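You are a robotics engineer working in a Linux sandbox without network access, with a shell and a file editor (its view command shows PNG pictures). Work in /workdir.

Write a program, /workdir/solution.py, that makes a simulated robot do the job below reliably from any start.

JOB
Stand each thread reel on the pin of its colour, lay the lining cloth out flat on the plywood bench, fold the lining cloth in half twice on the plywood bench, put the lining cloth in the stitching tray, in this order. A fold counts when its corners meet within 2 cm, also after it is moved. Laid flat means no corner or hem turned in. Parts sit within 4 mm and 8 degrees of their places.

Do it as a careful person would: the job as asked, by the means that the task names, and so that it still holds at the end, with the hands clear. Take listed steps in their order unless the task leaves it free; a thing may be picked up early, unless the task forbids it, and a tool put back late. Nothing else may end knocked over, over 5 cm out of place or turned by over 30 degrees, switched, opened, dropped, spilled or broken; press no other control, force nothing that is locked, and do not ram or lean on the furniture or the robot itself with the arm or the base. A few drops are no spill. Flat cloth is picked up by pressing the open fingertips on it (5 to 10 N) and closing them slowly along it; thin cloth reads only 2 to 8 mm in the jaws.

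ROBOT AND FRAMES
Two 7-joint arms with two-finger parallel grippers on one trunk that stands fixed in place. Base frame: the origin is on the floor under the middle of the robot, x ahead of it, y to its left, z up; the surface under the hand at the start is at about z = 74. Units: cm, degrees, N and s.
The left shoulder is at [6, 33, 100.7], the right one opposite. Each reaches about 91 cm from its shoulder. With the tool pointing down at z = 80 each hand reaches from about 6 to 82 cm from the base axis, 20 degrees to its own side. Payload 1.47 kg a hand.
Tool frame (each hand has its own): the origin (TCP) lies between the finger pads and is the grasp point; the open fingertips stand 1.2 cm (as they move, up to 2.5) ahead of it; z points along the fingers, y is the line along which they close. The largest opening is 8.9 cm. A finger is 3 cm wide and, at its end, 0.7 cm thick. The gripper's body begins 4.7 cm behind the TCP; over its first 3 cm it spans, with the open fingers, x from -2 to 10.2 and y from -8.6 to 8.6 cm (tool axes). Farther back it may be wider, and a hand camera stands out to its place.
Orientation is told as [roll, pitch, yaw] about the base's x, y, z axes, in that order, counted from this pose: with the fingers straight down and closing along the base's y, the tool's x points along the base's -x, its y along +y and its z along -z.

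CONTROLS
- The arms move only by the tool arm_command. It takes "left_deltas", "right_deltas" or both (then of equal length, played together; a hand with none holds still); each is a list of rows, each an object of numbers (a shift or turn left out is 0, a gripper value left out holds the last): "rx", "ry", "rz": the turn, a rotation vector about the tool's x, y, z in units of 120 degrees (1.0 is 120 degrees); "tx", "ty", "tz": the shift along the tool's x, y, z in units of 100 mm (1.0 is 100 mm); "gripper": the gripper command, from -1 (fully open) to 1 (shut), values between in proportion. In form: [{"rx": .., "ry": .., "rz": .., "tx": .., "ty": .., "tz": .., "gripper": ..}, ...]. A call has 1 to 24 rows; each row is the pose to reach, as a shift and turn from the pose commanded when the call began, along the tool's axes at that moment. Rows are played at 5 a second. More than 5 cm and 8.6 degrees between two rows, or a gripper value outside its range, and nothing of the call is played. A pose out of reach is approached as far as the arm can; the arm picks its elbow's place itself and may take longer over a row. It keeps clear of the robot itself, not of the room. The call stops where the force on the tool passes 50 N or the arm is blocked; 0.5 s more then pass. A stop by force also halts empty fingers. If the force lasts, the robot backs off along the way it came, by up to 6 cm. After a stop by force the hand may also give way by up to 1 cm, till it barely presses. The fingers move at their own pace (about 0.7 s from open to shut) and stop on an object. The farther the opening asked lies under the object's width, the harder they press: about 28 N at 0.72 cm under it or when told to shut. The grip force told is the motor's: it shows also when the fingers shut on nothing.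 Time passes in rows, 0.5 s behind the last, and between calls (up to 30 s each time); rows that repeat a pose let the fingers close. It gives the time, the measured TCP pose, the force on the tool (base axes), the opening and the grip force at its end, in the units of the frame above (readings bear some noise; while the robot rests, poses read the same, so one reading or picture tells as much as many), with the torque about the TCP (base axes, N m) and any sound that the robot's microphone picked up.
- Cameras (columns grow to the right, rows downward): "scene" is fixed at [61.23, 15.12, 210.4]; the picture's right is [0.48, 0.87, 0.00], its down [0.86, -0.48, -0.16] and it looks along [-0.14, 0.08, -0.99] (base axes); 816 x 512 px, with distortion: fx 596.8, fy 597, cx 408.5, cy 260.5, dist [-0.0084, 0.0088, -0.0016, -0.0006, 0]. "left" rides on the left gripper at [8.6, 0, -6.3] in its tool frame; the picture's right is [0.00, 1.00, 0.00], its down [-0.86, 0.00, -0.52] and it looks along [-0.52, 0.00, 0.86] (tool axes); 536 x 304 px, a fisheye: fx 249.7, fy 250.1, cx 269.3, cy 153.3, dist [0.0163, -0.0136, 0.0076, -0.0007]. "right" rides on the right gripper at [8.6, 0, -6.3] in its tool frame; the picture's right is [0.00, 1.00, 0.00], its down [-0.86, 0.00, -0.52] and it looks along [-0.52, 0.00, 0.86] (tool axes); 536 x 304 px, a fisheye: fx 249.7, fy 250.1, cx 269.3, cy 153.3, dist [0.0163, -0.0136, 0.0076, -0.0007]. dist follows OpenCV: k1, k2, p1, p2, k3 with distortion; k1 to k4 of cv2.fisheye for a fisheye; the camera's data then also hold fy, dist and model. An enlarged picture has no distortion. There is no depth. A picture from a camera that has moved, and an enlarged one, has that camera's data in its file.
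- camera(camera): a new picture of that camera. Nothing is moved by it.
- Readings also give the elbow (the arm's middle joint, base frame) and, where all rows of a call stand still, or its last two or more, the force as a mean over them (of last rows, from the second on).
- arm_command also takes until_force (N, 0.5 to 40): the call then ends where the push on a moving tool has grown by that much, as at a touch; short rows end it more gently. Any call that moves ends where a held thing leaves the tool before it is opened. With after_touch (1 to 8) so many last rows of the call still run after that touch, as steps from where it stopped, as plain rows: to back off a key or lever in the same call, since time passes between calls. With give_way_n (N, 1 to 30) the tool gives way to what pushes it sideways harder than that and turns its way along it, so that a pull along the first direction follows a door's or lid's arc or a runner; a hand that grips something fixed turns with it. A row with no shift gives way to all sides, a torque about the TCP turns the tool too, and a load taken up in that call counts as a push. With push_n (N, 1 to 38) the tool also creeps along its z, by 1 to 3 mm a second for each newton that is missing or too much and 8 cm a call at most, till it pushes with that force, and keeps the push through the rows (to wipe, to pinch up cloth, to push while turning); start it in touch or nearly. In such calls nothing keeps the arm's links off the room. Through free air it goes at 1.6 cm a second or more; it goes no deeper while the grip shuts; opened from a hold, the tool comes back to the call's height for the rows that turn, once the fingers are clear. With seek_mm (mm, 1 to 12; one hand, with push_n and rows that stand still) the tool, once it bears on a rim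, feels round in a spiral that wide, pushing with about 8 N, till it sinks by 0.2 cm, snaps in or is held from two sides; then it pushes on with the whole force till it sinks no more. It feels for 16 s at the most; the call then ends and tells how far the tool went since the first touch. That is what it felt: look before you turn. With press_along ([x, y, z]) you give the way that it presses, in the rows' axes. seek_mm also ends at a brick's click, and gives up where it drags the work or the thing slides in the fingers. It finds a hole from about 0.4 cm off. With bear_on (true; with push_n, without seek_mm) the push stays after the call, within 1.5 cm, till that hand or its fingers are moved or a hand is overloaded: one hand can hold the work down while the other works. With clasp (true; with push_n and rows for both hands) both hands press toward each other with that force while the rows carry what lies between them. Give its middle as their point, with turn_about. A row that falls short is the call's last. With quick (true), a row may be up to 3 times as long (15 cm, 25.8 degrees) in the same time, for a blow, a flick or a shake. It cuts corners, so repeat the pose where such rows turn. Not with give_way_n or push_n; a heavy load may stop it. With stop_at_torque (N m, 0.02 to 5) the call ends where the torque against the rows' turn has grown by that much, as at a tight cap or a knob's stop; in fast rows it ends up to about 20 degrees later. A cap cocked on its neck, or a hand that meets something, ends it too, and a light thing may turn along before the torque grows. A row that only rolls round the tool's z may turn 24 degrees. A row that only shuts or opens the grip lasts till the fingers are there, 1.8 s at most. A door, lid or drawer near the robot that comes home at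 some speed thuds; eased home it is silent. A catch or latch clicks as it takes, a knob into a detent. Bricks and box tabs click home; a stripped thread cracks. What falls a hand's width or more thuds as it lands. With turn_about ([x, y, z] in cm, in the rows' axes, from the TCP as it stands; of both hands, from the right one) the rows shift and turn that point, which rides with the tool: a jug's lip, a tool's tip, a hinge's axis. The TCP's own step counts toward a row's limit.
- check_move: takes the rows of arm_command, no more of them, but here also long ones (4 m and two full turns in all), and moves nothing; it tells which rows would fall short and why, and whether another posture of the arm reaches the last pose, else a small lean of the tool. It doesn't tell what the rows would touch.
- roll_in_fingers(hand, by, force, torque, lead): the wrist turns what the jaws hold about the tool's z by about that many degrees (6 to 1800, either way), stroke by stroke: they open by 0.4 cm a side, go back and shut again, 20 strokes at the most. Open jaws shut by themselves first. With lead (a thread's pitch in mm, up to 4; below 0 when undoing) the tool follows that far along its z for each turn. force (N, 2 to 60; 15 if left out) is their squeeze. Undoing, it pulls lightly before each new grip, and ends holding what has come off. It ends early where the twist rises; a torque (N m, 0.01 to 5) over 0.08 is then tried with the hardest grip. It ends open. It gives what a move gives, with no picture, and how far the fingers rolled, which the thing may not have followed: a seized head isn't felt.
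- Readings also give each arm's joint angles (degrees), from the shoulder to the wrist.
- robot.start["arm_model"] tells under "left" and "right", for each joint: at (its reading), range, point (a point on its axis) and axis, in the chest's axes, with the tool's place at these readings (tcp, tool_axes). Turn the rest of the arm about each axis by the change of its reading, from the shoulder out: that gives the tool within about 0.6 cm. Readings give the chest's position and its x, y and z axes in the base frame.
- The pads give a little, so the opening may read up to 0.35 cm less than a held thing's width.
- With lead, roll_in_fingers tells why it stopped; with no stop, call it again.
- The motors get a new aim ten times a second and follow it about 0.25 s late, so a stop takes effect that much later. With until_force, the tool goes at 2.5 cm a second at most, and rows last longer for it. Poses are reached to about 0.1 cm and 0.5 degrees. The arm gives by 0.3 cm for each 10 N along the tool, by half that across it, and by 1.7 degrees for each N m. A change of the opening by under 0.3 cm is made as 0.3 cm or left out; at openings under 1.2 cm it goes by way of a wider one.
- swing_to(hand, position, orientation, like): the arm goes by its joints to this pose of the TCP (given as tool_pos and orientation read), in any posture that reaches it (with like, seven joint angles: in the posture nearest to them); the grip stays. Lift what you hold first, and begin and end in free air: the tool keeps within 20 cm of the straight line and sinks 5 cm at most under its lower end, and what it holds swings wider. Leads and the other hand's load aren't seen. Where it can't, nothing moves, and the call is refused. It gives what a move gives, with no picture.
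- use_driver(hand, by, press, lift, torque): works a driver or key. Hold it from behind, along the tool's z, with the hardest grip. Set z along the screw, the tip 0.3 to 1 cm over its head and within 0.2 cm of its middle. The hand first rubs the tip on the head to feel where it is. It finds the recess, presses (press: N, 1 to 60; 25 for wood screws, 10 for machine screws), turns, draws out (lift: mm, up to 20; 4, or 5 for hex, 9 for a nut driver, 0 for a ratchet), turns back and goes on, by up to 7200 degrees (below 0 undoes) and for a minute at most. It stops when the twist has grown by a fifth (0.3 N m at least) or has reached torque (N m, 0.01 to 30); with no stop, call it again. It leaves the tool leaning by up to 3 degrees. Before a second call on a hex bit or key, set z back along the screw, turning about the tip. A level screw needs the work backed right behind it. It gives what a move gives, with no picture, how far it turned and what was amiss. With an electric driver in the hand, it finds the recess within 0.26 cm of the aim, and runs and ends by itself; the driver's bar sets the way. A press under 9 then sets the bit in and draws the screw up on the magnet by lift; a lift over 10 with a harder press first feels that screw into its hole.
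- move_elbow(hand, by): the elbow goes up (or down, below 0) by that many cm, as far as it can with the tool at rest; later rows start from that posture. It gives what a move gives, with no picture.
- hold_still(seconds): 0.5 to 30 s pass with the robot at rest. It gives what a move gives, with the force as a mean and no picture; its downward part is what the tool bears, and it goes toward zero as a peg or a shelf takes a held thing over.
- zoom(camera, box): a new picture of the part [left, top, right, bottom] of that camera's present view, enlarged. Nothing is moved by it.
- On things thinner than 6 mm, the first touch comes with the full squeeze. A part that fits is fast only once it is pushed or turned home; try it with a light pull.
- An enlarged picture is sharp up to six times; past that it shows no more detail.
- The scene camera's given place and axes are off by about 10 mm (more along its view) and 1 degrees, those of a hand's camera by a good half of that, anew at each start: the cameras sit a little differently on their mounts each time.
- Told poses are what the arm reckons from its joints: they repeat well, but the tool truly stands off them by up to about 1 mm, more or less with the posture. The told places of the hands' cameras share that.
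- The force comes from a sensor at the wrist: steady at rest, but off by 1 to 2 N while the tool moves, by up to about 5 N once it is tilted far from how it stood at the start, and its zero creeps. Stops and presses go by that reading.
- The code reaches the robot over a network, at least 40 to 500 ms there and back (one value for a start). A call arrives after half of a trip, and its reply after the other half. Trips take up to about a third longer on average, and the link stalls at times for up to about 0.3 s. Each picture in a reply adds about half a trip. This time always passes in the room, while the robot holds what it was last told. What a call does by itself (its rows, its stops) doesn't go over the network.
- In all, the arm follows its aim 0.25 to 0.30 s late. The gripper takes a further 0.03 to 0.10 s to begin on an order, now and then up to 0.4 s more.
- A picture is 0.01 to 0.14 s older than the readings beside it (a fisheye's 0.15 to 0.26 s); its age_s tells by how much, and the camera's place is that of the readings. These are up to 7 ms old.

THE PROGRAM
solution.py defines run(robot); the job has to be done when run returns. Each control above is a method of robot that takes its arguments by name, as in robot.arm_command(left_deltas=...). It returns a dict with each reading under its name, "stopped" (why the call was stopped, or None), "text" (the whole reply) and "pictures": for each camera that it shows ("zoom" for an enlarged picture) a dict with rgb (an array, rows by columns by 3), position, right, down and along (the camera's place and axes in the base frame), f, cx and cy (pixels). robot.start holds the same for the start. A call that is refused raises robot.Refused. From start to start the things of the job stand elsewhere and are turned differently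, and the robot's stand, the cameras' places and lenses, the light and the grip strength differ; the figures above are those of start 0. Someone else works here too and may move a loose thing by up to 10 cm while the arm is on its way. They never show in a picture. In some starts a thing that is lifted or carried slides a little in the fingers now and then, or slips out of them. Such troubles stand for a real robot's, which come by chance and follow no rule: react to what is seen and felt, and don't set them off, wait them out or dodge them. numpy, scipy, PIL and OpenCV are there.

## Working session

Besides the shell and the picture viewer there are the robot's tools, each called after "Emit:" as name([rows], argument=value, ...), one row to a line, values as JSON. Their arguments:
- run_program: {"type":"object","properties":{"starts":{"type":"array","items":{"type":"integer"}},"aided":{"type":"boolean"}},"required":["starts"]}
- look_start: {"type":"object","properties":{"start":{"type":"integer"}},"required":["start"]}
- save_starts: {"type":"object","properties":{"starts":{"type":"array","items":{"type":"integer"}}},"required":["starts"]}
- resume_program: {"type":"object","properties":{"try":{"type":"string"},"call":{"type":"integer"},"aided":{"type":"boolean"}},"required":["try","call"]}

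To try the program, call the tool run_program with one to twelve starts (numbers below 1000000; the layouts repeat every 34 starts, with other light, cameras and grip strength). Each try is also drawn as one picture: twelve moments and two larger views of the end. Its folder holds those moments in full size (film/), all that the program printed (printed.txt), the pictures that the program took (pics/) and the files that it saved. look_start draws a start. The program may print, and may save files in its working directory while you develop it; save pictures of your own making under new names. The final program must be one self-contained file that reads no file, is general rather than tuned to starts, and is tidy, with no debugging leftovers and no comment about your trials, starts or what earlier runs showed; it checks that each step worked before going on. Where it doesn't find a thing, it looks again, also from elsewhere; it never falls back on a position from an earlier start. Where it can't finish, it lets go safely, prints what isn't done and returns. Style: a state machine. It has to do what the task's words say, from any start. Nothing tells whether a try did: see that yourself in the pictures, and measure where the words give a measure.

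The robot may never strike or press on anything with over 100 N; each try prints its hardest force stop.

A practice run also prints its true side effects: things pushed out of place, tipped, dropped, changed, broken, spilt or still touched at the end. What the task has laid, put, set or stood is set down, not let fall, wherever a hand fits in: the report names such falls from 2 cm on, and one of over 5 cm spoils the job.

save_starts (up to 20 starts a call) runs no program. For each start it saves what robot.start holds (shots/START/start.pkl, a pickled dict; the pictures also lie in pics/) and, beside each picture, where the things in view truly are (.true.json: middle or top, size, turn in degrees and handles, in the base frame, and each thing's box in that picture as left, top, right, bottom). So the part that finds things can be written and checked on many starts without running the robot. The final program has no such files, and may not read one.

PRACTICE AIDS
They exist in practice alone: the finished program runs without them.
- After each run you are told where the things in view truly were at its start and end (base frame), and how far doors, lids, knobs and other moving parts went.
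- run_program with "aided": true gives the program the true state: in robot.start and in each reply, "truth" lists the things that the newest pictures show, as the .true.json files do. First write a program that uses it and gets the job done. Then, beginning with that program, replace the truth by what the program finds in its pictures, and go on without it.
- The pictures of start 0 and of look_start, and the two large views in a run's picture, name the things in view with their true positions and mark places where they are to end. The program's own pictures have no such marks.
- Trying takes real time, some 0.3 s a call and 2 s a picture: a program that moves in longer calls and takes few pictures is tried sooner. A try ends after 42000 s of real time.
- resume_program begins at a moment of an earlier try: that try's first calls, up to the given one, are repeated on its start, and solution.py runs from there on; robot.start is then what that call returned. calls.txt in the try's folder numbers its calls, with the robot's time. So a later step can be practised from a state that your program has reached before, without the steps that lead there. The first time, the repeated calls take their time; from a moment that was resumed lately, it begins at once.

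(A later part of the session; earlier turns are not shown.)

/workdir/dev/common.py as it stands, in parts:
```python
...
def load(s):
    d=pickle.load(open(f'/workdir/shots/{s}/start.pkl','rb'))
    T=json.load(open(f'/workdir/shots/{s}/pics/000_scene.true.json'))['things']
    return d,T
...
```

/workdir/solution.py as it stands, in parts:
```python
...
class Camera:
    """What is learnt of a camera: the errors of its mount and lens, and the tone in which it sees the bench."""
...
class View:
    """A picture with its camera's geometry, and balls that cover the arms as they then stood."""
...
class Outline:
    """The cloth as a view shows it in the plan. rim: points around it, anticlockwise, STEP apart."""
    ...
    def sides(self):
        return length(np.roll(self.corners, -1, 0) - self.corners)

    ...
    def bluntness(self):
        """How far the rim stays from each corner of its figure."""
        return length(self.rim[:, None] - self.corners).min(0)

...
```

Emit:
run_program(starts=[301,304,307,310,313,316,319,322,325,328])

```text
start 301: the program ran to its end; ended at 2575 s after 1078 calls; force stops 0; side effects: none; picture: runs/115_start301/film.png
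truly, at the start (base frame, cm): stitching tray middle [54.1, -30.9, 76.7], turned -40.0 degrees; thread reel middle [24.7, 54.2, 76.8], turned -15.0 degrees; thread reel middle [35.0, 22.7, 76.8], turned -2.0 degrees; thread reel middle [40.7, 38.8, 77.7], turned -104.0 degrees; thread reel middle [46.7, 37.2, 77.7], turned -104.0 degrees; thread reel middle [48.6, 53.7, 76.8], turned 105.0 degrees; lining cloth middle [43.0, 4.6, 76.0], its own corners [[47.5, 11.3, 74.1], [55.6, 0.9, 74.8], [41.5, -7.4, 74.1], [28.6, 15.7, 74.1]], 33% lying open; plywood bench top [59.5, 0.7, 74.0], turned -90.0 degrees; stitching tray top [51.8, -33.6, 74.5], turned -40.0 degrees; reel board middle [40.7, 38.8, 74.4], turned -104.0 degrees
truly, at the end (base frame, cm): stitching tray middle [54.1, -30.1, 76.7], turned -41.0 degrees; thread reel middle [67.8, -22.6, 78.8], turned 159.0 degrees; thread reel middle [63.8, -19.1, 78.8], turned -54.0 degrees; thread reel middle [55.6, -12.0, 78.8], turned -150.0 degrees; thread reel middle [71.9, -26.2, 78.8], turned -156.0 degrees; thread reel middle [59.8, -15.4, 78.8], turned 32.0 degrees; lining cloth middle [54.6, 13.5, 74.4], its own corners [[55.4, 31.3, 74.1], [54.5, -5.4, 74.1], [50.1, -4.6, 74.3], [54.0, 29.5, 74.6]], 22% lying open; plywood bench top [59.5, 0.7, 74.0], turned -90.0 degrees; stitching tray top [51.8, -32.7, 74.5], turned -41.0 degrees; reel board middle [40.8, 38.9, 74.4], turned -104.0 degrees
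Not done: the lining cloth is not laid out flat.
Not done: the lining cloth is not folded once.
Not done: the lining cloth is not folded twice.
Not done: the lining cloth is not in the stitching tray.

start 304: the program ran to its end; ended at 993 s after 471 calls; force stops 0; side effects: none; picture: runs/115_start304/film.png
truly, at the start (base frame, cm): stitching tray middle [53.0, -10.5, 76.7], turned 7.0 degrees; thread reel middle [38.1, 61.0, 76.8], turned -121.0 degrees; thread reel middle [35.9, 69.9, 76.8], turned 132.0 degrees; thread reel middle [47.3, 54.0, 77.7], turned -86.0 degrees; thread reel middle [53.5, 54.4, 77.7], turned -86.0 degrees; thread reel middle [64.6, 64.7, 76.8], turned -42.0 degrees; lining cloth middle [45.6, 24.1, 76.3], its own corners [[49.5, 28.9, 74.1], [55.6, 19.3, 74.1], [38.7, 12.9, 74.1], [34.6, 36.5, 74.1]], 29% lying open; plywood bench top [64.5, 15.7, 74.0], turned -90.0 degrees; stitching tray top [53.5, -14.0, 74.5], turned 7.0 degrees; reel board middle [47.3, 54.0, 74.4], turned -86.0 degrees
truly, at the end (base frame, cm): stitching tray middle [52.8, -10.3, 76.7], turned 8.0 degrees; thread reel middle [56.2, 4.9, 78.8], turned 175.0 degrees; thread reel middle [50.8, 4.1, 78.8], turned -175.0 degrees; thread reel middle [40.1, 2.9, 78.8], turned -138.0 degrees; thread reel middle [61.5, 5.6, 78.8], turned -138.0 degrees; thread reel middle [45.4, 3.5, 78.8], turned -90.0 degrees; lining cloth middle [42.9, 21.4, 74.6], its own corners [[70.1, 11.7, 74.2], [36.0, 8.7, 74.9], [36.7, 43.2, 74.1], [35.4, 13.3, 74.1]], 43% lying open; plywood bench top [64.5, 15.7, 74.0], turned -90.0 degrees; stitching tray top [53.3, -13.8, 74.5], turned 8.0 degrees; reel board middle [47.0, 50.8, 74.4], turned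 -91.0 degrees
Not done: the lining cloth is not laid out flat.
Not done: the lining cloth is not folded once.
Not done: the lining cloth is not folded twice.
Not done: the lining cloth is not in the stitching tray.

start 307: the program ran to its end; ended at 2620 s after 1172 calls; force stops 0; side effects: none; picture: runs/115_start307/film.png
truly, at the start (base frame, cm): stitching tray middle [49.8, -31.4, 76.7], turned 142.0 degrees; thread reel middle [60.0, 44.4, 76.8], turned 102.0 degrees; thread reel middle [37.0, 21.7, 76.8], turned 14.0 degrees; thread reel middle [39.5, 40.7, 77.7], turned -90.0 degrees; thread reel middle [45.7, 40.7, 77.7], turned -90.0 degrees; thread reel middle [28.6, 26.9, 76.8], turned -53.0 degrees; lining cloth middle [42.3, 7.8, 76.5], its own corners [[47.6, 14.5, 75.9], [52.7, 5.0, 77.3], [40.4, -3.3, 74.1], [28.0, 16.1, 74.1]], 26% lying open; plywood bench top [59.5, 0.7, 74.0], turned -90.0 degrees; stitching tray top [51.9, -28.6, 74.5], turned 142.0 degrees; reel board middle [39.5, 40.7, 74.4], turned -90.0 degrees
truly, at the end (base frame, cm): stitching tray middle [48.8, -30.6, 76.7], turned 141.0 degrees; thread reel middle [35.2, -38.6, 78.8], turned 175.0 degrees; thread reel middle [39.5, -41.9, 78.8], turned -82.0 degrees; thread reel middle [48.0, -48.8, 78.8], turned -179.0 degrees; thread reel middle [31.1, -35.3, 78.8], turned 162.0 degrees; thread reel middle [43.8, -45.5, 78.8], turned 94.0 degrees; lining cloth middle [54.2, 11.9, 75.3], its own corners [[49.7, -3.3, 74.1], [54.0, 25.8, 77.6], [49.4, 28.2, 74.1], [57.1, -0.3, 74.2]], 21% lying open; plywood bench top [59.5, 0.7, 74.0], turned -90.0 degrees; stitching tray top [51.0, -27.9, 74.5], turned 141.0 degrees; reel board middle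 [39.5, 40.7, 74.4], turned -90.0 degrees
Not done: the lining cloth is not laid out flat.
Not done: the lining cloth is not folded once.
Not done: the lining cloth is not folded twice.
Not done: the lining cloth is not in the stitching tray.

start 310: the program ran to its end; ended at 2501 s after 1110 calls; force stops 1, the hardest at 63 N; side effects: none; picture: runs/115_start310/film.png
truly, at the start (base frame, cm): stitching tray middle [66.6, -16.8, 76.7], turned -94.0 degrees; thread reel middle [37.7, 42.6, 77.7], turned 61.0 degrees; thread reel middle [55.8, 32.0, 76.8], turned -131.0 degrees; thread reel middle [46.5, 45.0, 77.7], turned -87.0 degrees; thread reel middle [52.6, 45.4, 77.7], turned -87.0 degrees; thread reel middle [42.5, 25.7, 76.8], turned -59.0 degrees; lining cloth middle [50.4, 11.6, 76.1], its own corners [[56.4, 17.8, 74.1], [61.0, 7.3, 74.1], [47.2, 0.1, 74.1], [38.3, 22.3, 74.1]], 28% lying open; plywood bench top [64.5, 5.7, 74.0], turned -90.0 degrees; stitching tray top [63.1, -16.5, 74.5], turned -94.0 degrees; reel board middle [46.5, 45.0, 74.4], turned -87.0 degrees
truly, at the end (base frame, cm): stitching tray middle [50.7, -10.6, 76.7], turned -68.0 degrees; thread reel middle [66.4, -10.2, 78.8], turned 15.0 degrees; thread reel middle [64.3, -5.2, 78.8], turned 152.0 degrees; thread reel middle [60.3, 4.8, 78.8], turned -43.0 degrees; thread reel middle [68.4, -15.2, 78.8], turned 142.0 degrees; thread reel middle [62.9, -1.0, 81.3], turned 172.0 degrees; lining cloth middle [52.7, 43.0, 76.7], its own corners [[50.2, 51.4, 74.1], [58.8, 50.8, 74.1], [52.7, 49.6, 74.1], [53.3, 42.7, 75.0]], 17% lying open; plywood bench top [64.5, 5.7, 74.0], turned -90.0 degrees; stitching tray top [47.5, -11.9,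 74.5], turned -68.0 degrees; reel board middle [43.9, 38.8, 74.4], turned -78.0 degrees
Not done: the lining cloth is not laid out flat.
Not done: the lining cloth is not folded once.
Not done: the lining cloth is not folded twice.
Not done: the lining cloth is not in the stitching tray.

start 313: the program ran to its end; ended at 1618 s after 700 calls; force stops 0; side effects: none; picture: runs/115_start313/film.png
truly, at the start (base frame, cm): stitching tray middle [50.9, -32.0, 76.7], turned -96.0 degrees; thread reel middle [53.3, 10.6, 76.8], turned -10.0 degrees; thread reel middle [49.4, 16.3, 76.8], turned 171.0 degrees; thread reel middle [39.7, 31.9, 77.7], turned -94.0 degrees; thread reel middle [45.9, 31.5, 77.7], turned -94.0 degrees; thread reel middle [33.1, 11.2, 76.8], turned 82.0 degrees; lining cloth middle [45.4, -3.4, 76.1], its own corners [[51.3, 2.8, 74.1], [56.0, -7.7, 74.1], [42.2, -14.9, 74.1], [33.3, 7.3, 74.1]], 28% lying open; plywood bench top [59.5, -9.3, 74.0], turned -90.0 degrees; stitching tray top [47.4, -31.7, 74.5], turned -96.0 degrees; reel board middle [39.7, 31.9, 74.4], turned -94.0 degrees
truly, at the end (base frame, cm): stitching tray middle [50.2, -31.4, 76.7], turned -96.0 degrees; thread reel middle [64.4, -38.3, 78.8], turned -124.0 degrees; thread reel middle [64.9, -32.8, 78.8], turned 60.0 degrees; thread reel middle [65.9, -22.1, 78.8], turned -105.0 degrees; thread reel middle [63.8, -43.6, 78.8], turned 160.0 degrees; thread reel middle [65.5, -27.6, 78.8], turned 73.0 degrees; lining cloth middle [46.2, -29.8, 74.8], its own corners [[57.0, -22.4, 75.6], [57.6, -22.6, 74.7], [57.2, -22.0, 74.9], [57.2, -22.2, 75.5]], 26% lying open; plywood bench top [59.5, -9.3, 74.0], turned -90.0 degrees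; stitching tray top [46.8, -31.1, 74.5], turned -96.0 degrees; reel board middle [39.7, 32.0, 74.4], turned -94.0 degrees

start 316: the program ran to its end; ended at 797 s after 374 calls; force stops 0; side effects: none; picture: runs/115_start316/film.png
truly, at the start (base frame, cm): stitching tray middle [53.4, -29.0, 76.7], turned -71.0 degrees; thread reel middle [32.7, 40.7, 77.7], turned -40.0 degrees; thread reel middle [65.8, 20.0, 76.8], turned 164.0 degrees; thread reel middle [40.7, 43.2, 77.7], turned -100.0 degrees; thread reel middle [46.8, 42.1, 77.7], turned -100.0 degrees; thread reel middle [50.6, 25.6, 76.8], turned -79.0 degrees; lining cloth middle [45.4, 6.6, 76.1], its own corners [[51.4, 12.8, 74.1], [56.0, 2.3, 74.1], [42.2, -4.9, 74.1], [33.3, 17.3, 74.1]], 28% lying open; plywood bench top [59.5, 0.7, 74.0], turned -90.0 degrees; stitching tray top [50.1, -30.1, 74.5], turned -71.0 degrees; reel board middle [40.7, 43.2, 74.4], turned -100.0 degrees
truly, at the end (base frame, cm): stitching tray middle [53.3, -29.0, 76.7], turned -71.0 degrees; thread reel middle [69.0, -29.2, 78.8], turned -15.0 degrees; thread reel middle [67.1, -24.1, 78.8], turned 127.0 degrees; thread reel middle [63.6, -13.9, 78.8], turned -153.0 degrees; thread reel middle [70.7, -34.3, 78.8], turned -178.0 degrees; thread reel middle [65.5, -19.1, 78.8], turned -178.0 degrees; lining cloth middle [49.6, -29.4, 75.2], its own corners [[57.6, -18.5, 75.0], [57.0, -18.3, 74.7], [56.7, -17.8, 74.7], [57.3, -18.0, 74.9]], 25% lying open; plywood bench top [59.5, 0.7, 74.0], turned -90.0 degrees; stitching tray top [50.0, -30.1, 74.5], turned -71.0 degrees; reel board middle [40.7, 43.2, 74.4], turned -100.0 degrees

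start 319: the program ran to its end; ended at 909 s after 376 calls; force stops 0; side effects: none; picture: runs/115_start319/film.png
truly, at the start (base frame, cm): stitching tray middle [56.1, -23.7, 76.7], turned -84.0 degrees; thread reel middle [45.4, 55.4, 76.8], turned -98.0 degrees; thread reel middle [53.4, 29.2, 76.8], turned -127.0 degrees; thread reel middle [46.7, 44.2, 77.7], turned -91.0 degrees; thread reel middle [52.9, 44.1, 77.7], turned -91.0 degrees; thread reel middle [33.0, 28.0, 76.8], turned 43.0 degrees; lining cloth middle [50.4, 11.7, 76.1], its own corners [[56.3, 17.8, 74.1], [61.0, 7.3, 74.1], [47.2, 0.1, 74.1], [38.3, 22.3, 74.1]], 28% lying open; plywood bench top [64.5, 5.7, 74.0], turned -90.0 degrees; stitching tray top [52.7, -24.1, 74.5], turned -84.0 degrees; reel board middle [46.7, 44.2, 74.4], turned -91.0 degrees
truly, at the end (base frame, cm): stitching tray middle [56.2, -23.8, 76.7], turned -84.0 degrees; thread reel middle [71.3, -27.7, 78.8], turned 140.0 degrees; thread reel middle [70.8, -22.3, 78.8], turned -170.0 degrees; thread reel middle [69.8, -11.7, 78.8], turned -146.0 degrees; thread reel middle [71.9, -33.1, 78.8], turned 22.0 degrees; thread reel middle [70.2, -17.0, 78.8], turned 81.0 degrees; lining cloth middle [53.1, -22.7, 74.8], its own corners [[43.2, -31.7, 75.4], [43.4, -32.0, 74.7], [43.4, -32.2, 75.0], [43.1, -32.0, 75.1]], 26% lying open; plywood bench top [64.5, 5.7, 74.0], turned -90.0 degrees; stitching tray top [52.7, -24.1, 74.5], turned -84.0 degrees; reel board middle [46.7, 44.2, 74.4], turned -91.0 degrees

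start 322: the program ran to its end; ended at 564 s after 251 calls; force stops 0; side effects: none; picture: runs/115_start322/film.png
truly, at the start (base frame, cm): stitching tray middle [60.2, -31.7, 76.7], turned 52.0 degrees; thread reel middle [30.5, 18.9, 76.8], turned 131.0 degrees; thread reel middle [52.1, 28.1, 76.8], turned -127.0 degrees; thread reel middle [45.3, 37.1, 77.7], turned -93.0 degrees; thread reel middle [51.5, 36.8, 77.7], turned -93.0 degrees; thread reel middle [56.7, 16.7, 76.8], turned 38.0 degrees; lining cloth middle [45.2, 1.7, 76.5], its own corners [[49.3, 5.8, 74.1], [55.1, -4.2, 74.1], [38.0, -8.0, 74.1], [39.7, 13.0, 74.1]], 26% lying open; plywood bench top [64.5, -4.3, 74.0], turned -90.0 degrees; stitching tray top [63.0, -33.8, 74.5], turned 52.0 degrees; reel board middle [45.3, 37.1, 74.4], turned -93.0 degrees
truly, at the end (base frame, cm): stitching tray middle [60.4, -30.7, 76.7], turned 51.0 degrees; thread reel middle [52.5, -17.2, 78.8], turned 66.0 degrees; thread reel middle [49.0, -21.6, 78.8], turned 145.0 degrees; thread reel middle [42.2, -29.9, 78.8], turned 156.0 degrees; thread reel middle [55.8, -13.2, 78.8], turned -142.0 degrees; thread reel middle [45.7, -25.7, 78.8], turned -45.0 degrees; lining cloth middle [63.4, -34.1, 74.8], its own corners [[62.6, -47.3, 75.2], [63.4, -47.9, 74.7], [63.6, -48.1, 75.1], [63.0, -47.4, 75.2]], 27% lying open; plywood bench top [64.5, -4.3, 74.0], turned -90.0 degrees; stitching tray top [63.2, -32.9, 74.5], turned 51.0 degrees; reel board middle [45.3, 37.1, 74.4], turned -93.0 degrees

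start 325: the program ran to its end; ended at 1271 s after 509 calls; force stops 1, the hardest at 64 N; side effects: none; picture: runs/115_start325/film.png
truly, at the start (base frame, cm): stitching tray middle [56.2, -28.1, 76.7], turned -158.0 degrees; thread reel middle [72.3, 36.4, 76.8], turned -172.0 degrees; thread reel middle [37.9, 36.4, 76.8], turned -149.0 degrees; thread reel middle [47.1, 46.5, 77.7], turned -90.0 degrees; thread reel middle [53.3, 46.5, 77.7], turned -90.0 degrees; thread reel middle [60.7, 38.5, 76.8], turned 6.0 degrees; lining cloth middle [52.6, 15.9, 76.3], its own corners [[57.1, 17.6, 74.0], [59.9, 7.5, 74.1], [42.7, 5.4, 74.1], [46.0, 27.7, 74.1]], 30% lying open; plywood bench top [64.5, 5.7, 74.0], turned -90.0 degrees; stitching tray top [54.9, -24.9, 74.5], turned -158.0 degrees; reel board middle [47.1, 46.5, 74.4], turned -90.0 degrees
truly, at the end (base frame, cm): stitching tray middle [56.2, -28.1, 76.7], turned -158.0 degrees; thread reel middle [56.8, -43.9, 78.8], turned -170.0 degrees; thread reel middle [61.8, -41.8, 78.8], turned 138.0 degrees; thread reel middle [71.8, -37.8, 78.8], turned 160.0 degrees; thread reel middle [51.7, -45.9, 78.8], turned 149.0 degrees; thread reel middle [66.7, -39.8, 78.8], turned -78.0 degrees; lining cloth middle [55.4, -24.4, 74.8], its own corners [[67.2, -29.6, 75.1], [67.6, -30.3, 74.7], [67.9, -30.1, 74.8], [67.8, -30.3, 75.4]], 27% lying open; plywood bench top [64.5, 5.7, 74.0], turned -90.0 degrees; stitching tray top [54.9, -24.9, 74.5], turned -158.0 degrees; reel board middle [47.1, 46.5, 74.4], turned -90.0 degrees

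start 328: the program ran to its end; ended at 801 s after 331 calls; force stops 0; side effects: none; picture: runs/115_start328/film.png
truly, at the start (base frame, cm): stitching tray middle [53.8, -37.4, 76.7], turned -69.0 degrees; thread reel middle [33.3, 44.3, 76.8], turned 19.0 degrees; thread reel middle [43.1, 45.4, 76.8], turned 151.0 degrees; thread reel middle [43.1, 33.2, 77.7], turned -85.0 degrees; thread reel middle [49.3, 33.7, 77.7], turned -85.0 degrees; thread reel middle [40.0, 23.2, 76.8], turned 30.0 degrees; lining cloth middle [48.4, 7.2, 76.6], its own corners [[52.5, 12.0, 74.1], [59.0, 1.9, 74.9], [43.2, -0.6, 74.1], [41.2, 17.0, 74.1]], 23% lying open; plywood bench top [64.5, -4.3, 74.0], turned -90.0 degrees; stitching tray top [50.5, -38.7, 74.5], turned -69.0 degrees; reel board middle [43.1, 33.2, 74.4], turned -85.0 degrees
truly, at the end (base frame, cm): stitching tray middle [53.7, -37.4, 76.7], turned -69.0 degrees; thread reel middle [69.4, -37.1, 78.8], turned -126.0 degrees; thread reel middle [67.4, -32.0, 78.8], turned 22.0 degrees; thread reel middle [63.5, -21.9, 78.8], turned 166.0 degrees; thread reel middle [71.3, -42.1, 78.8], turned -129.0 degrees; thread reel middle [65.5, -27.1, 78.8], turned -64.0 degrees; lining cloth middle [49.6, -38.3, 74.9], its own corners [[56.7, -26.8, 75.6], [56.9, -26.8, 74.7], [56.5, -26.3, 75.2], [56.6, -26.4, 75.3]], 26% lying open; plywood bench top [64.5, -4.3, 74.0], turned -90.0 degrees; stitching tray top [50.5, -38.7, 74.5], turned -69.0 degrees; reel board middle [43.1, 30.0, 74.4], turned -74.0 degrees
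```

```bash
cd /workdir/runs; ls 115_start304 115_start304/pics | head -14; ls 115_start304/pics | tail -8; tail -22 115_start304/calls.txt | cut -c1-200; for s in 301 307 310; do echo == $s; grep -ciE "stop" 115_start$s/calls.txt; grep -iE "left the tool|passed its limit|blocked" 115_start$s/calls.txt | cut -c1-150 | head -20; done
cat > /tmp/mz.py <<'EOF'
import sys,glob,numpy as np
from PIL import Image,ImageDraw
s=sys.argv[1]; fs=sorted(glob.glob(f'/workdir/runs/115_start{s}/pics/*zoom*.png'),key=lambda f:int(f.split('/')[-1].split('_')[0]))
W=170;C=10; M=Image.new('RGB',(W*C,W*((len(fs)+C-1)//C or 1)))
for i,f in enumerate(fs):
    im=Image.open(f).convert('RGB'); im.thumbnail((W,W)); ImageDraw.Draw(im).text((4,4),f.split('/')[-1].split('_')[0],fill=(0,255,255)); M.paste(im,(i%C*W,i//C*W))
M.save(f'/workdir/tmp/z{s}.png'); print(s,len(fs))
EOF
for s in 301 304 307 310; do timeout 25 python /tmp/mz.py $s & done; wait
```

```text
115_start304:
calls.txt
film
film.png
pics
printed.txt
solution.py

115_start304/pics:
000_left.json
000_left.png
000_right.json
000_right.png
000_scene.json
347_scene.json
347_scene.png
348_zoom.json
348_zoom.png
370_scene.json
370_scene.png
371_zoom.json
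371_zoom.png
450 962.5 s arm_command
451 965.0 s arm_command
452 965.9 s arm_command
453 966.8 s arm_command
454 969.4 s arm_command
455 970.3 s arm_command
456 971.2 s arm_command
457 973.6 s arm_command
458 974.5 s arm_command
459 975.4 s arm_command
460 977.8 s arm_command
461 978.7 s arm_command
462 979.6 s arm_command
463 982.0 s arm_command
464 982.9 s arm_command
465 983.7 s arm_command
466 986.2 s arm_command
467 987.1 s arm_command
468 988.0 s arm_command
469 990.9 s arm_command
470 991.7 s arm_command
471 992.6 s arm_command
== 301
0
== 307
0
== 310
0
304 14
301 53
307 48
310 57
```

View /workdir/tmp/z301.png

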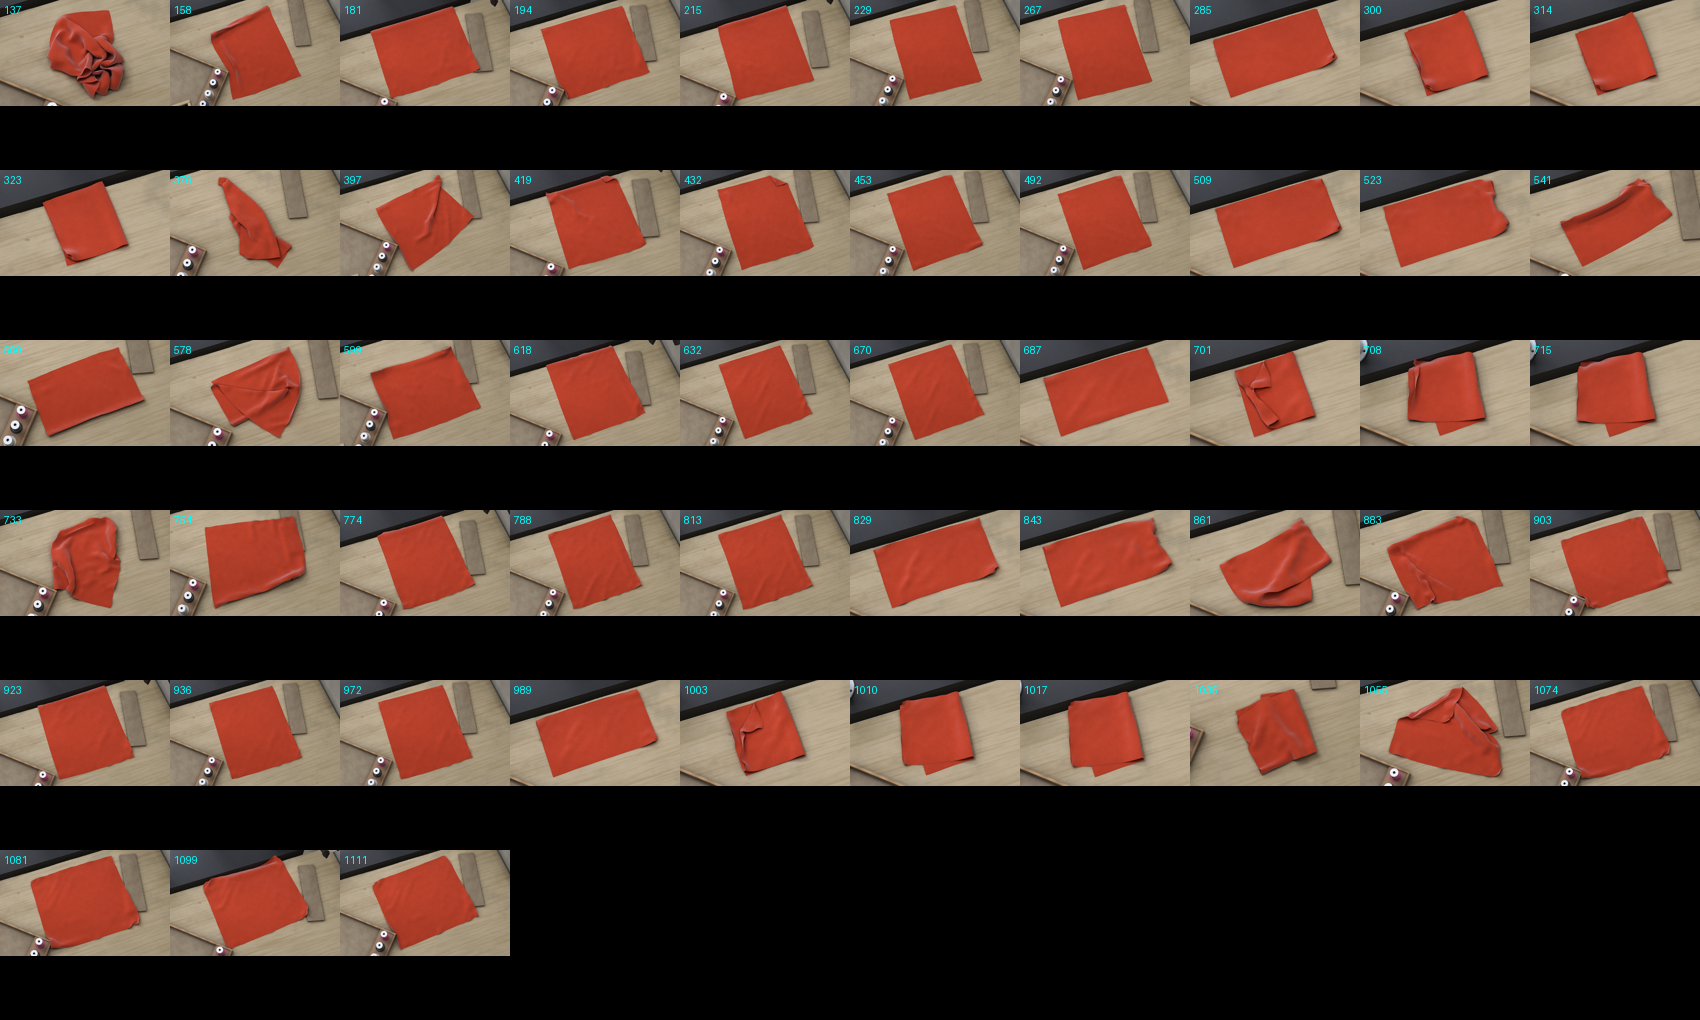

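View /workdir/tmp/z307.png

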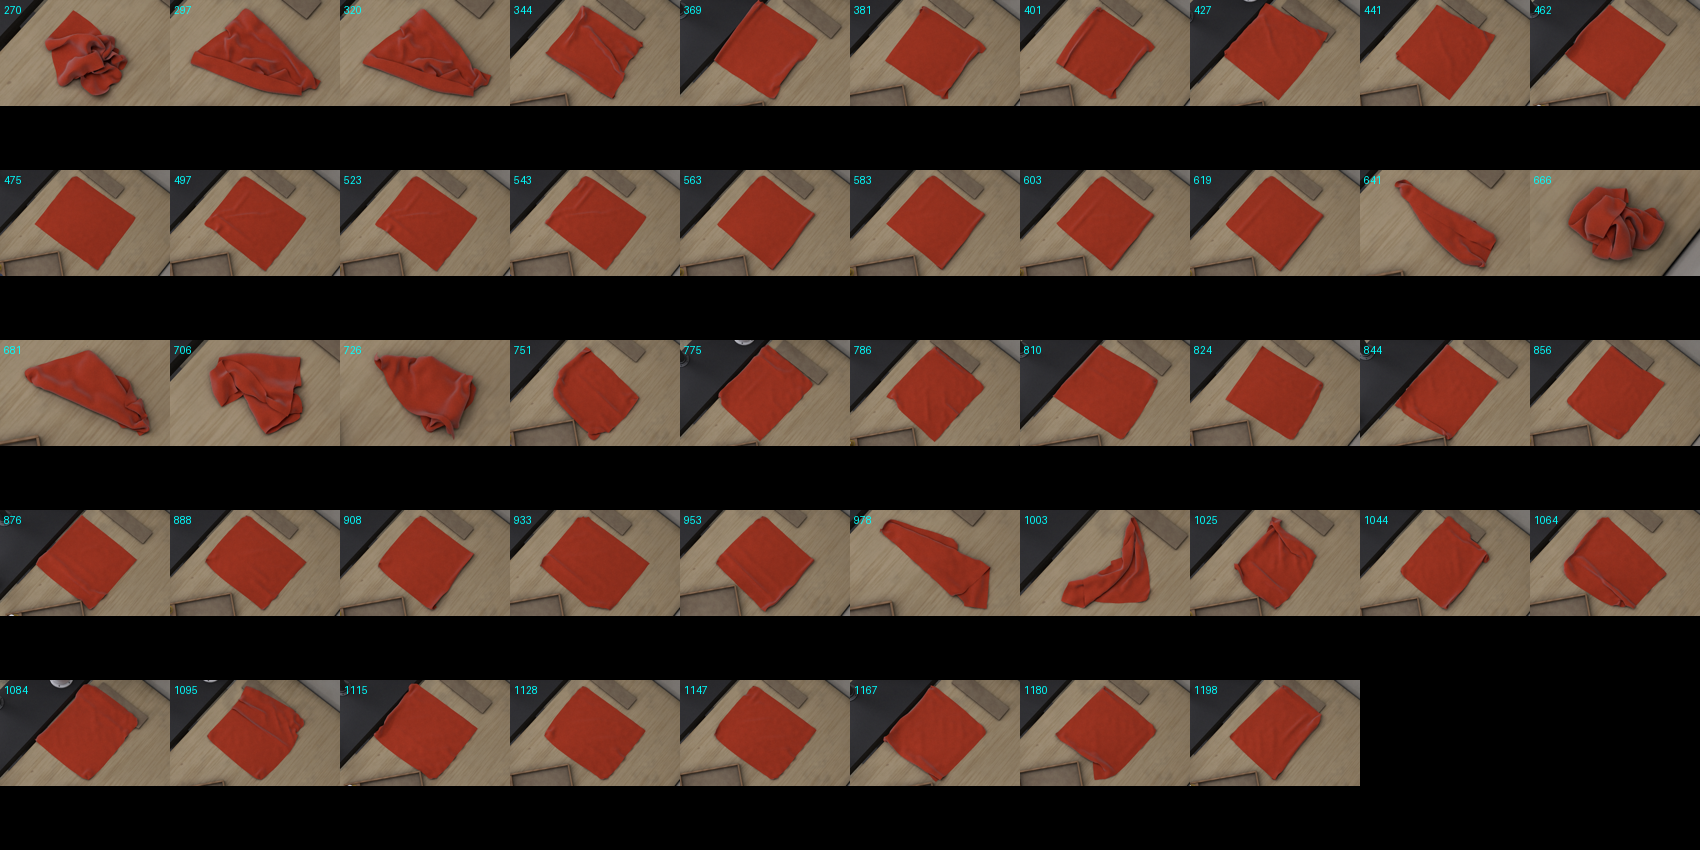

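View /workdir/tmp/z310.png

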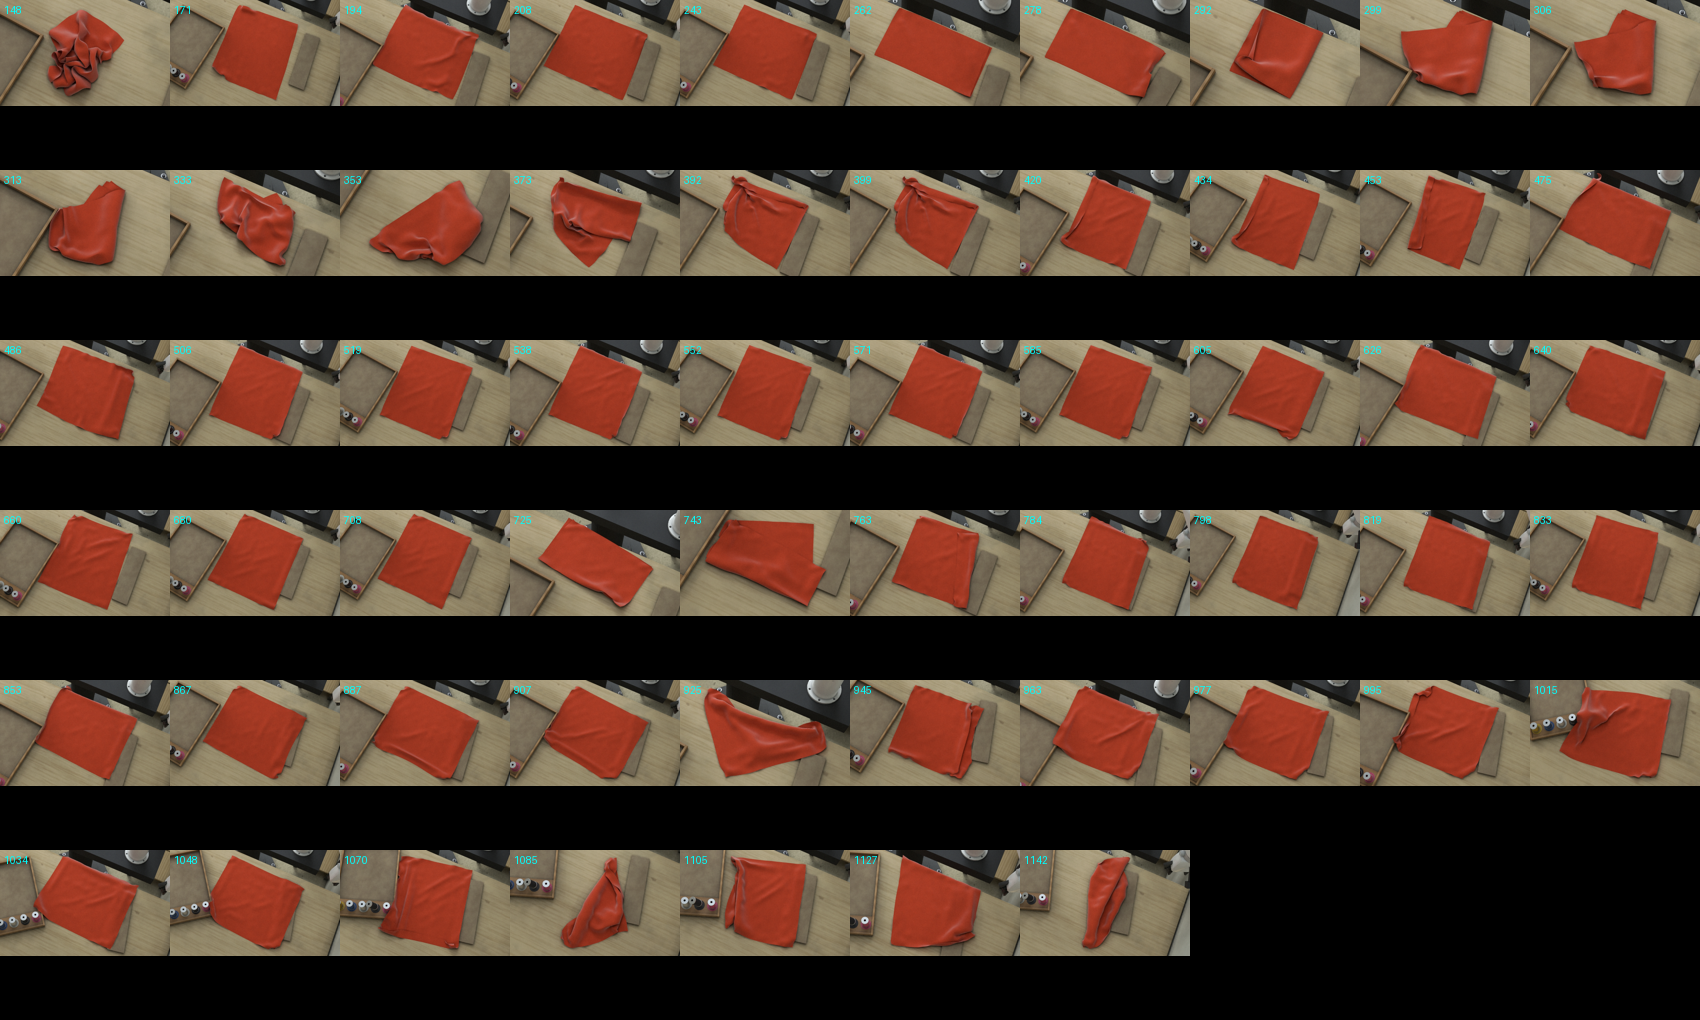

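View /workdir/tmp/z304.png

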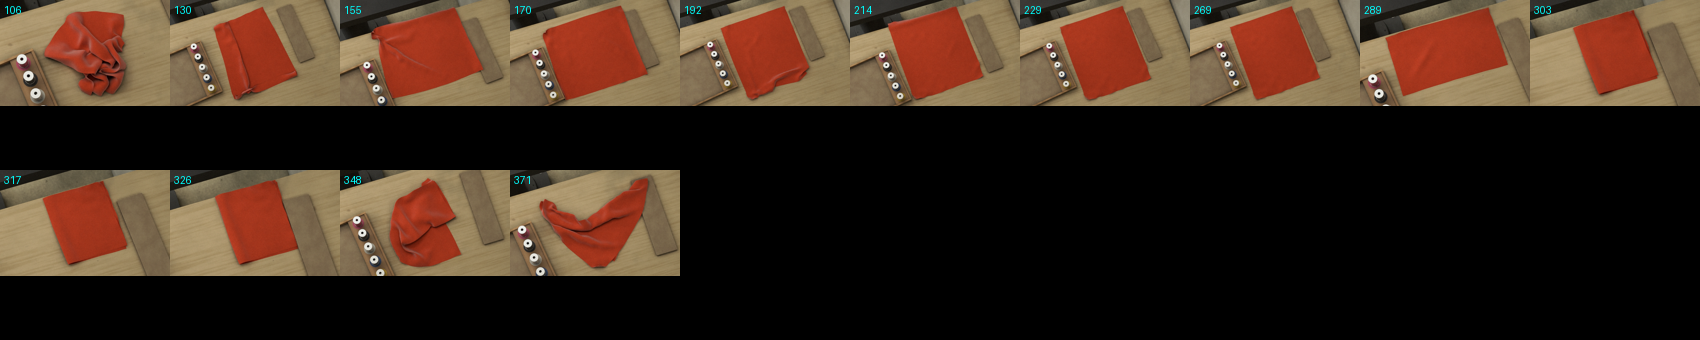

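```bash
cd /workdir; sed -n '/def travel/,$p' src/c_body.py; sed -n '/def withdraw/,/^$/p' src/c_body.py | head -24; sed -n 340,362p runs/115_start304/calls.txt | tr '\n' ';'; cat > /tmp/o.py <<'EOF'
import sys,json,glob; sys.path.insert(0,'/workdir')
from solution import *
from PIL import Image
def pic(f):
    p=json.load(open(f+'.json')); p['rgb']=np.array(Image.open(f+'.png').convert('RGB')); return p
d='/workdir/runs/115_start307/pics/'; cam=Camera('scene',pic(d+'000_scene'))
ims=[]
for n in (441,475,497,523,583,888):
    v=View(cam,pic(f'{d}{n}_zoom'),[]); o=Outline(v,np.array([15.,-20]),np.array([80.,45])); print(n,round(o.area),o.sides.round(1),o.bluntness.round(1),round(o.unevenness,1)); ims.append(cv2.resize(v.picture['rgb'],(480,300)))
Image.fromarray(np.vstack([np.hstack(ims[:3]),np.hstack(ims[3:])])).save('/workdir/tmp/a.png')
EOF
timeout 20 python /tmp/o.py
```

```text
    def travel(self, route, blocks):
        """Swings a hand to the beginning of a route, by way of another posture if need be."""
        hand, arm = route.hand, self.arm[route.hand]
        start, end = self.joints(hand)[None], route.postures[:1]
        direct = self.swing_room(hand, start, end, blocks)[0]
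        needed = min(direct[0] - 0.5, direct[-1] - 0.5, 0.0)
        if direct.min() < needed:
            here, there = self.pose(hand), route.keys[0]
            poses = [here.blend(there, t).shifted([ahead, aside, up]) for aside in (0.0, -12.0)
                     for ahead in (0.0, 10.0, -12.0) for up in (4.0, 10.0, -5.0, 18.0) for t in (0.5, 0.0, 1.0)]
            stops, reached = arm.solve(poses * len(SWIVELS), np.repeat(SWIVELS, len(poses)))
            followed, kept = arm.follow(start.repeat(len(poses), 0), [between([here, pose], [8]) for pose in poses])
            halfway = (start + end) / 2 + list(itertools.product(*[(0.0, -28.0, 28.0) if k in (0, 1, 3) else (0.0,) for k in range(7)]))
            stops = np.vstack([stops, followed[:, -1], halfway])
            reached = np.concatenate([reached, kept, ((halfway > JOINT_LOW) & (halfway < JOINT_HIGH)).all(1)])
            room = np.minimum(self.swing_room(hand, start, stops, blocks), self.swing_room(hand, stops, end, blocks))
            room = np.where(reached, np.minimum(room.min(1), needed), -np.inf)
            if max(room.max(), direct.min()) < needed - 1.0:
                raise NoWay(f"no clear way for the {hand} arm")
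            if room.max() > direct.min():
                self.swing(hand, stops[room.argmax()])
        self.swing(hand, end[0])

    def raise_elbow(self, hand):
        """Brings an elbow that has drifted aside back up; the tool stays where it is."""
        if abs(self.joints(hand)[2]) > 25.0:
            with suppress(self.robot.Refused):
                self.call("move_elbow", hand=hand, by=12.0)

    def withdraw(self, hand, height, blocks):
        """Takes a hand up to a height, by the way that leaves most room."""
        here = self.pose(hand)
        ends = [here.at_height(max(height, here.pos[2])).shifted(by) for by in [(0.0, 0.0), *5.0 * spokes(8)]]
        starts = np.tile(self.joints(hand), (len(ends), 1))
        postures, kept = self.arm[hand].follow(starts, [between([here, end], [6]) for end in ends])
        room = self.room(hand, postures, self.opening(hand), blocks, self.joints(OTHER[hand]))
        self.attempt({hand: ends[np.argmax(np.minimum(room, 0.0).mean(1) + kept)]}, speed=12.0)

    def play(self, tracks, aims=None, **options):
        """Plays lists of (pose, opening), a list for each hand, and returns the last reply. Hands
        that press on something go on from the aims that they were last given."""
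        count = len(next(iter(tracks.values())))
        aims = aims or {h: self.pose(h) for h in tracks}
        for first in range(0, count, 24):
            rows = {h + "_deltas": self.rows(t[first - 1][0] if first else aims[h], t[first:first + 24])
                    for h, t in tracks.items()}
            reply = self.call("arm_command", **rows, **options)
            if reply["stopped"]:
                break
        return reply

    @staticmethod
    def rows(now, track):
        back = now.axes.T
        rows = []
        for pose, opening in track:
            shift = back @ (pose.pos - now.pos) / 10.0
            turn = Rotation.from_matrix(back @ pose.axes).as_rotvec(degrees=True) / 120.0
            row = dict(zip(("tx", "ty", "tz", "rx", "ry", "rz"), map(float, (*shift, *turn))))
            if opening is not None:
                row["gripper"] = float(np.clip(1.0 - 2.0 * opening / MAX_OPENING, -1.0, 1.0))
            rows.append(row)
        return rows

    def attempt(self, *legs, speed=22.0, **options):
        """Goes through legs and returns the last reply. A leg maps hands to poses and may hold
        "speed" (cm/s), "open" (hands to openings) and "wait" (seconds at its end)."""
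        hands = [h for h in HANDS if any(h in leg or h in leg.get("open", {}) for leg in legs)]
        last = {h: self.pose(h) for h in hands}
        tracks = {h: [] for h in hands}
        for leg in legs:
            goal = {h: leg.get(h, last[h]) for h in hands}
            count = max(steps_needed(last[h], goal[h], leg.get("speed", speed) / 5.0, 7.5) for h in hands)
            for h in hands:
                poses = between([last[h], goal[h]], [count]) + [goal[h]] * round(5 * leg.get("wait", 0))
                tracks[h] += [(pose, leg.get("open", {}).get(h)) for pose in poses]
            last = goal
        return self.play(tracks, **options)

    def move(self, *legs, **options):
        """The same for a move that must not be stopped."""
        self.check(self.attempt(*legs, **options))
    def withdraw(self, hand, height, blocks):
        """Takes a hand up to a height, by the way that leaves most room."""
        here = self.pose(hand)
        ends = [here.at_height(max(height, here.pos[2])).shifted(by) for by in [(0.0, 0.0), *5.0 * spokes(8)]]
        starts = np.tile(self.joints(hand), (len(ends), 1))
        postures, kept = self.arm[hand].follow(starts, [between([here, end], [6]) for end in ends])
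        room = self.room(hand, postures, self.opening(hand), blocks, self.joints(OTHER[hand]))
        self.attempt({hand: ends[np.argmax(np.minimum(room, 0.0).mean(1) + kept)]}, speed=12.0)

340 786.1 s move_elbow;341 787.8 s arm_command;342 796.7 s arm_command;343 802.5 s arm_command;344 805.0 s arm_command;345 806.8 s arm_command;346 809.3 s arm_command;347 813.2 s swing_to;348 815.8 s swing_to;349 818.0 s arm_command;350 818.9 s arm_command;351 819.8 s arm_command;352 822.4 s arm_command;353 823.3 s arm_command;354 824.2 s arm_command;355 826.8 s arm_command;356 827.6 s arm_command;357 828.6 s arm_command;358 831.1 s arm_command;359 832.0 s arm_command;360 832.9 s arm_command;361 835.4 s arm_command;362 836.3 s arm_command;441 1552 [37.5 38.5 43.8 37.7] [0.4 1.5 0.6 1.2] 1.5
475 1689 [38.3 43.9 37.8 44.5] [1.5 0.4 0.3 0.5] 1.5
497 1630 [36.7 42.7 38.  44.1] [1.4 0.2 0.3 0.8] 1.4
523 1639 [37.  42.8 38.1 44. ] [1.4 0.2 0.4 0.8] 1.4
583 1464 [38.3 39.  38.1 37.3] [1.4 0.3 0.2 0.1] 1.4
888 1652 [43.3 36.9 44.8 38. ] [1.7 0.9 0.3 1.5] 1.7
```

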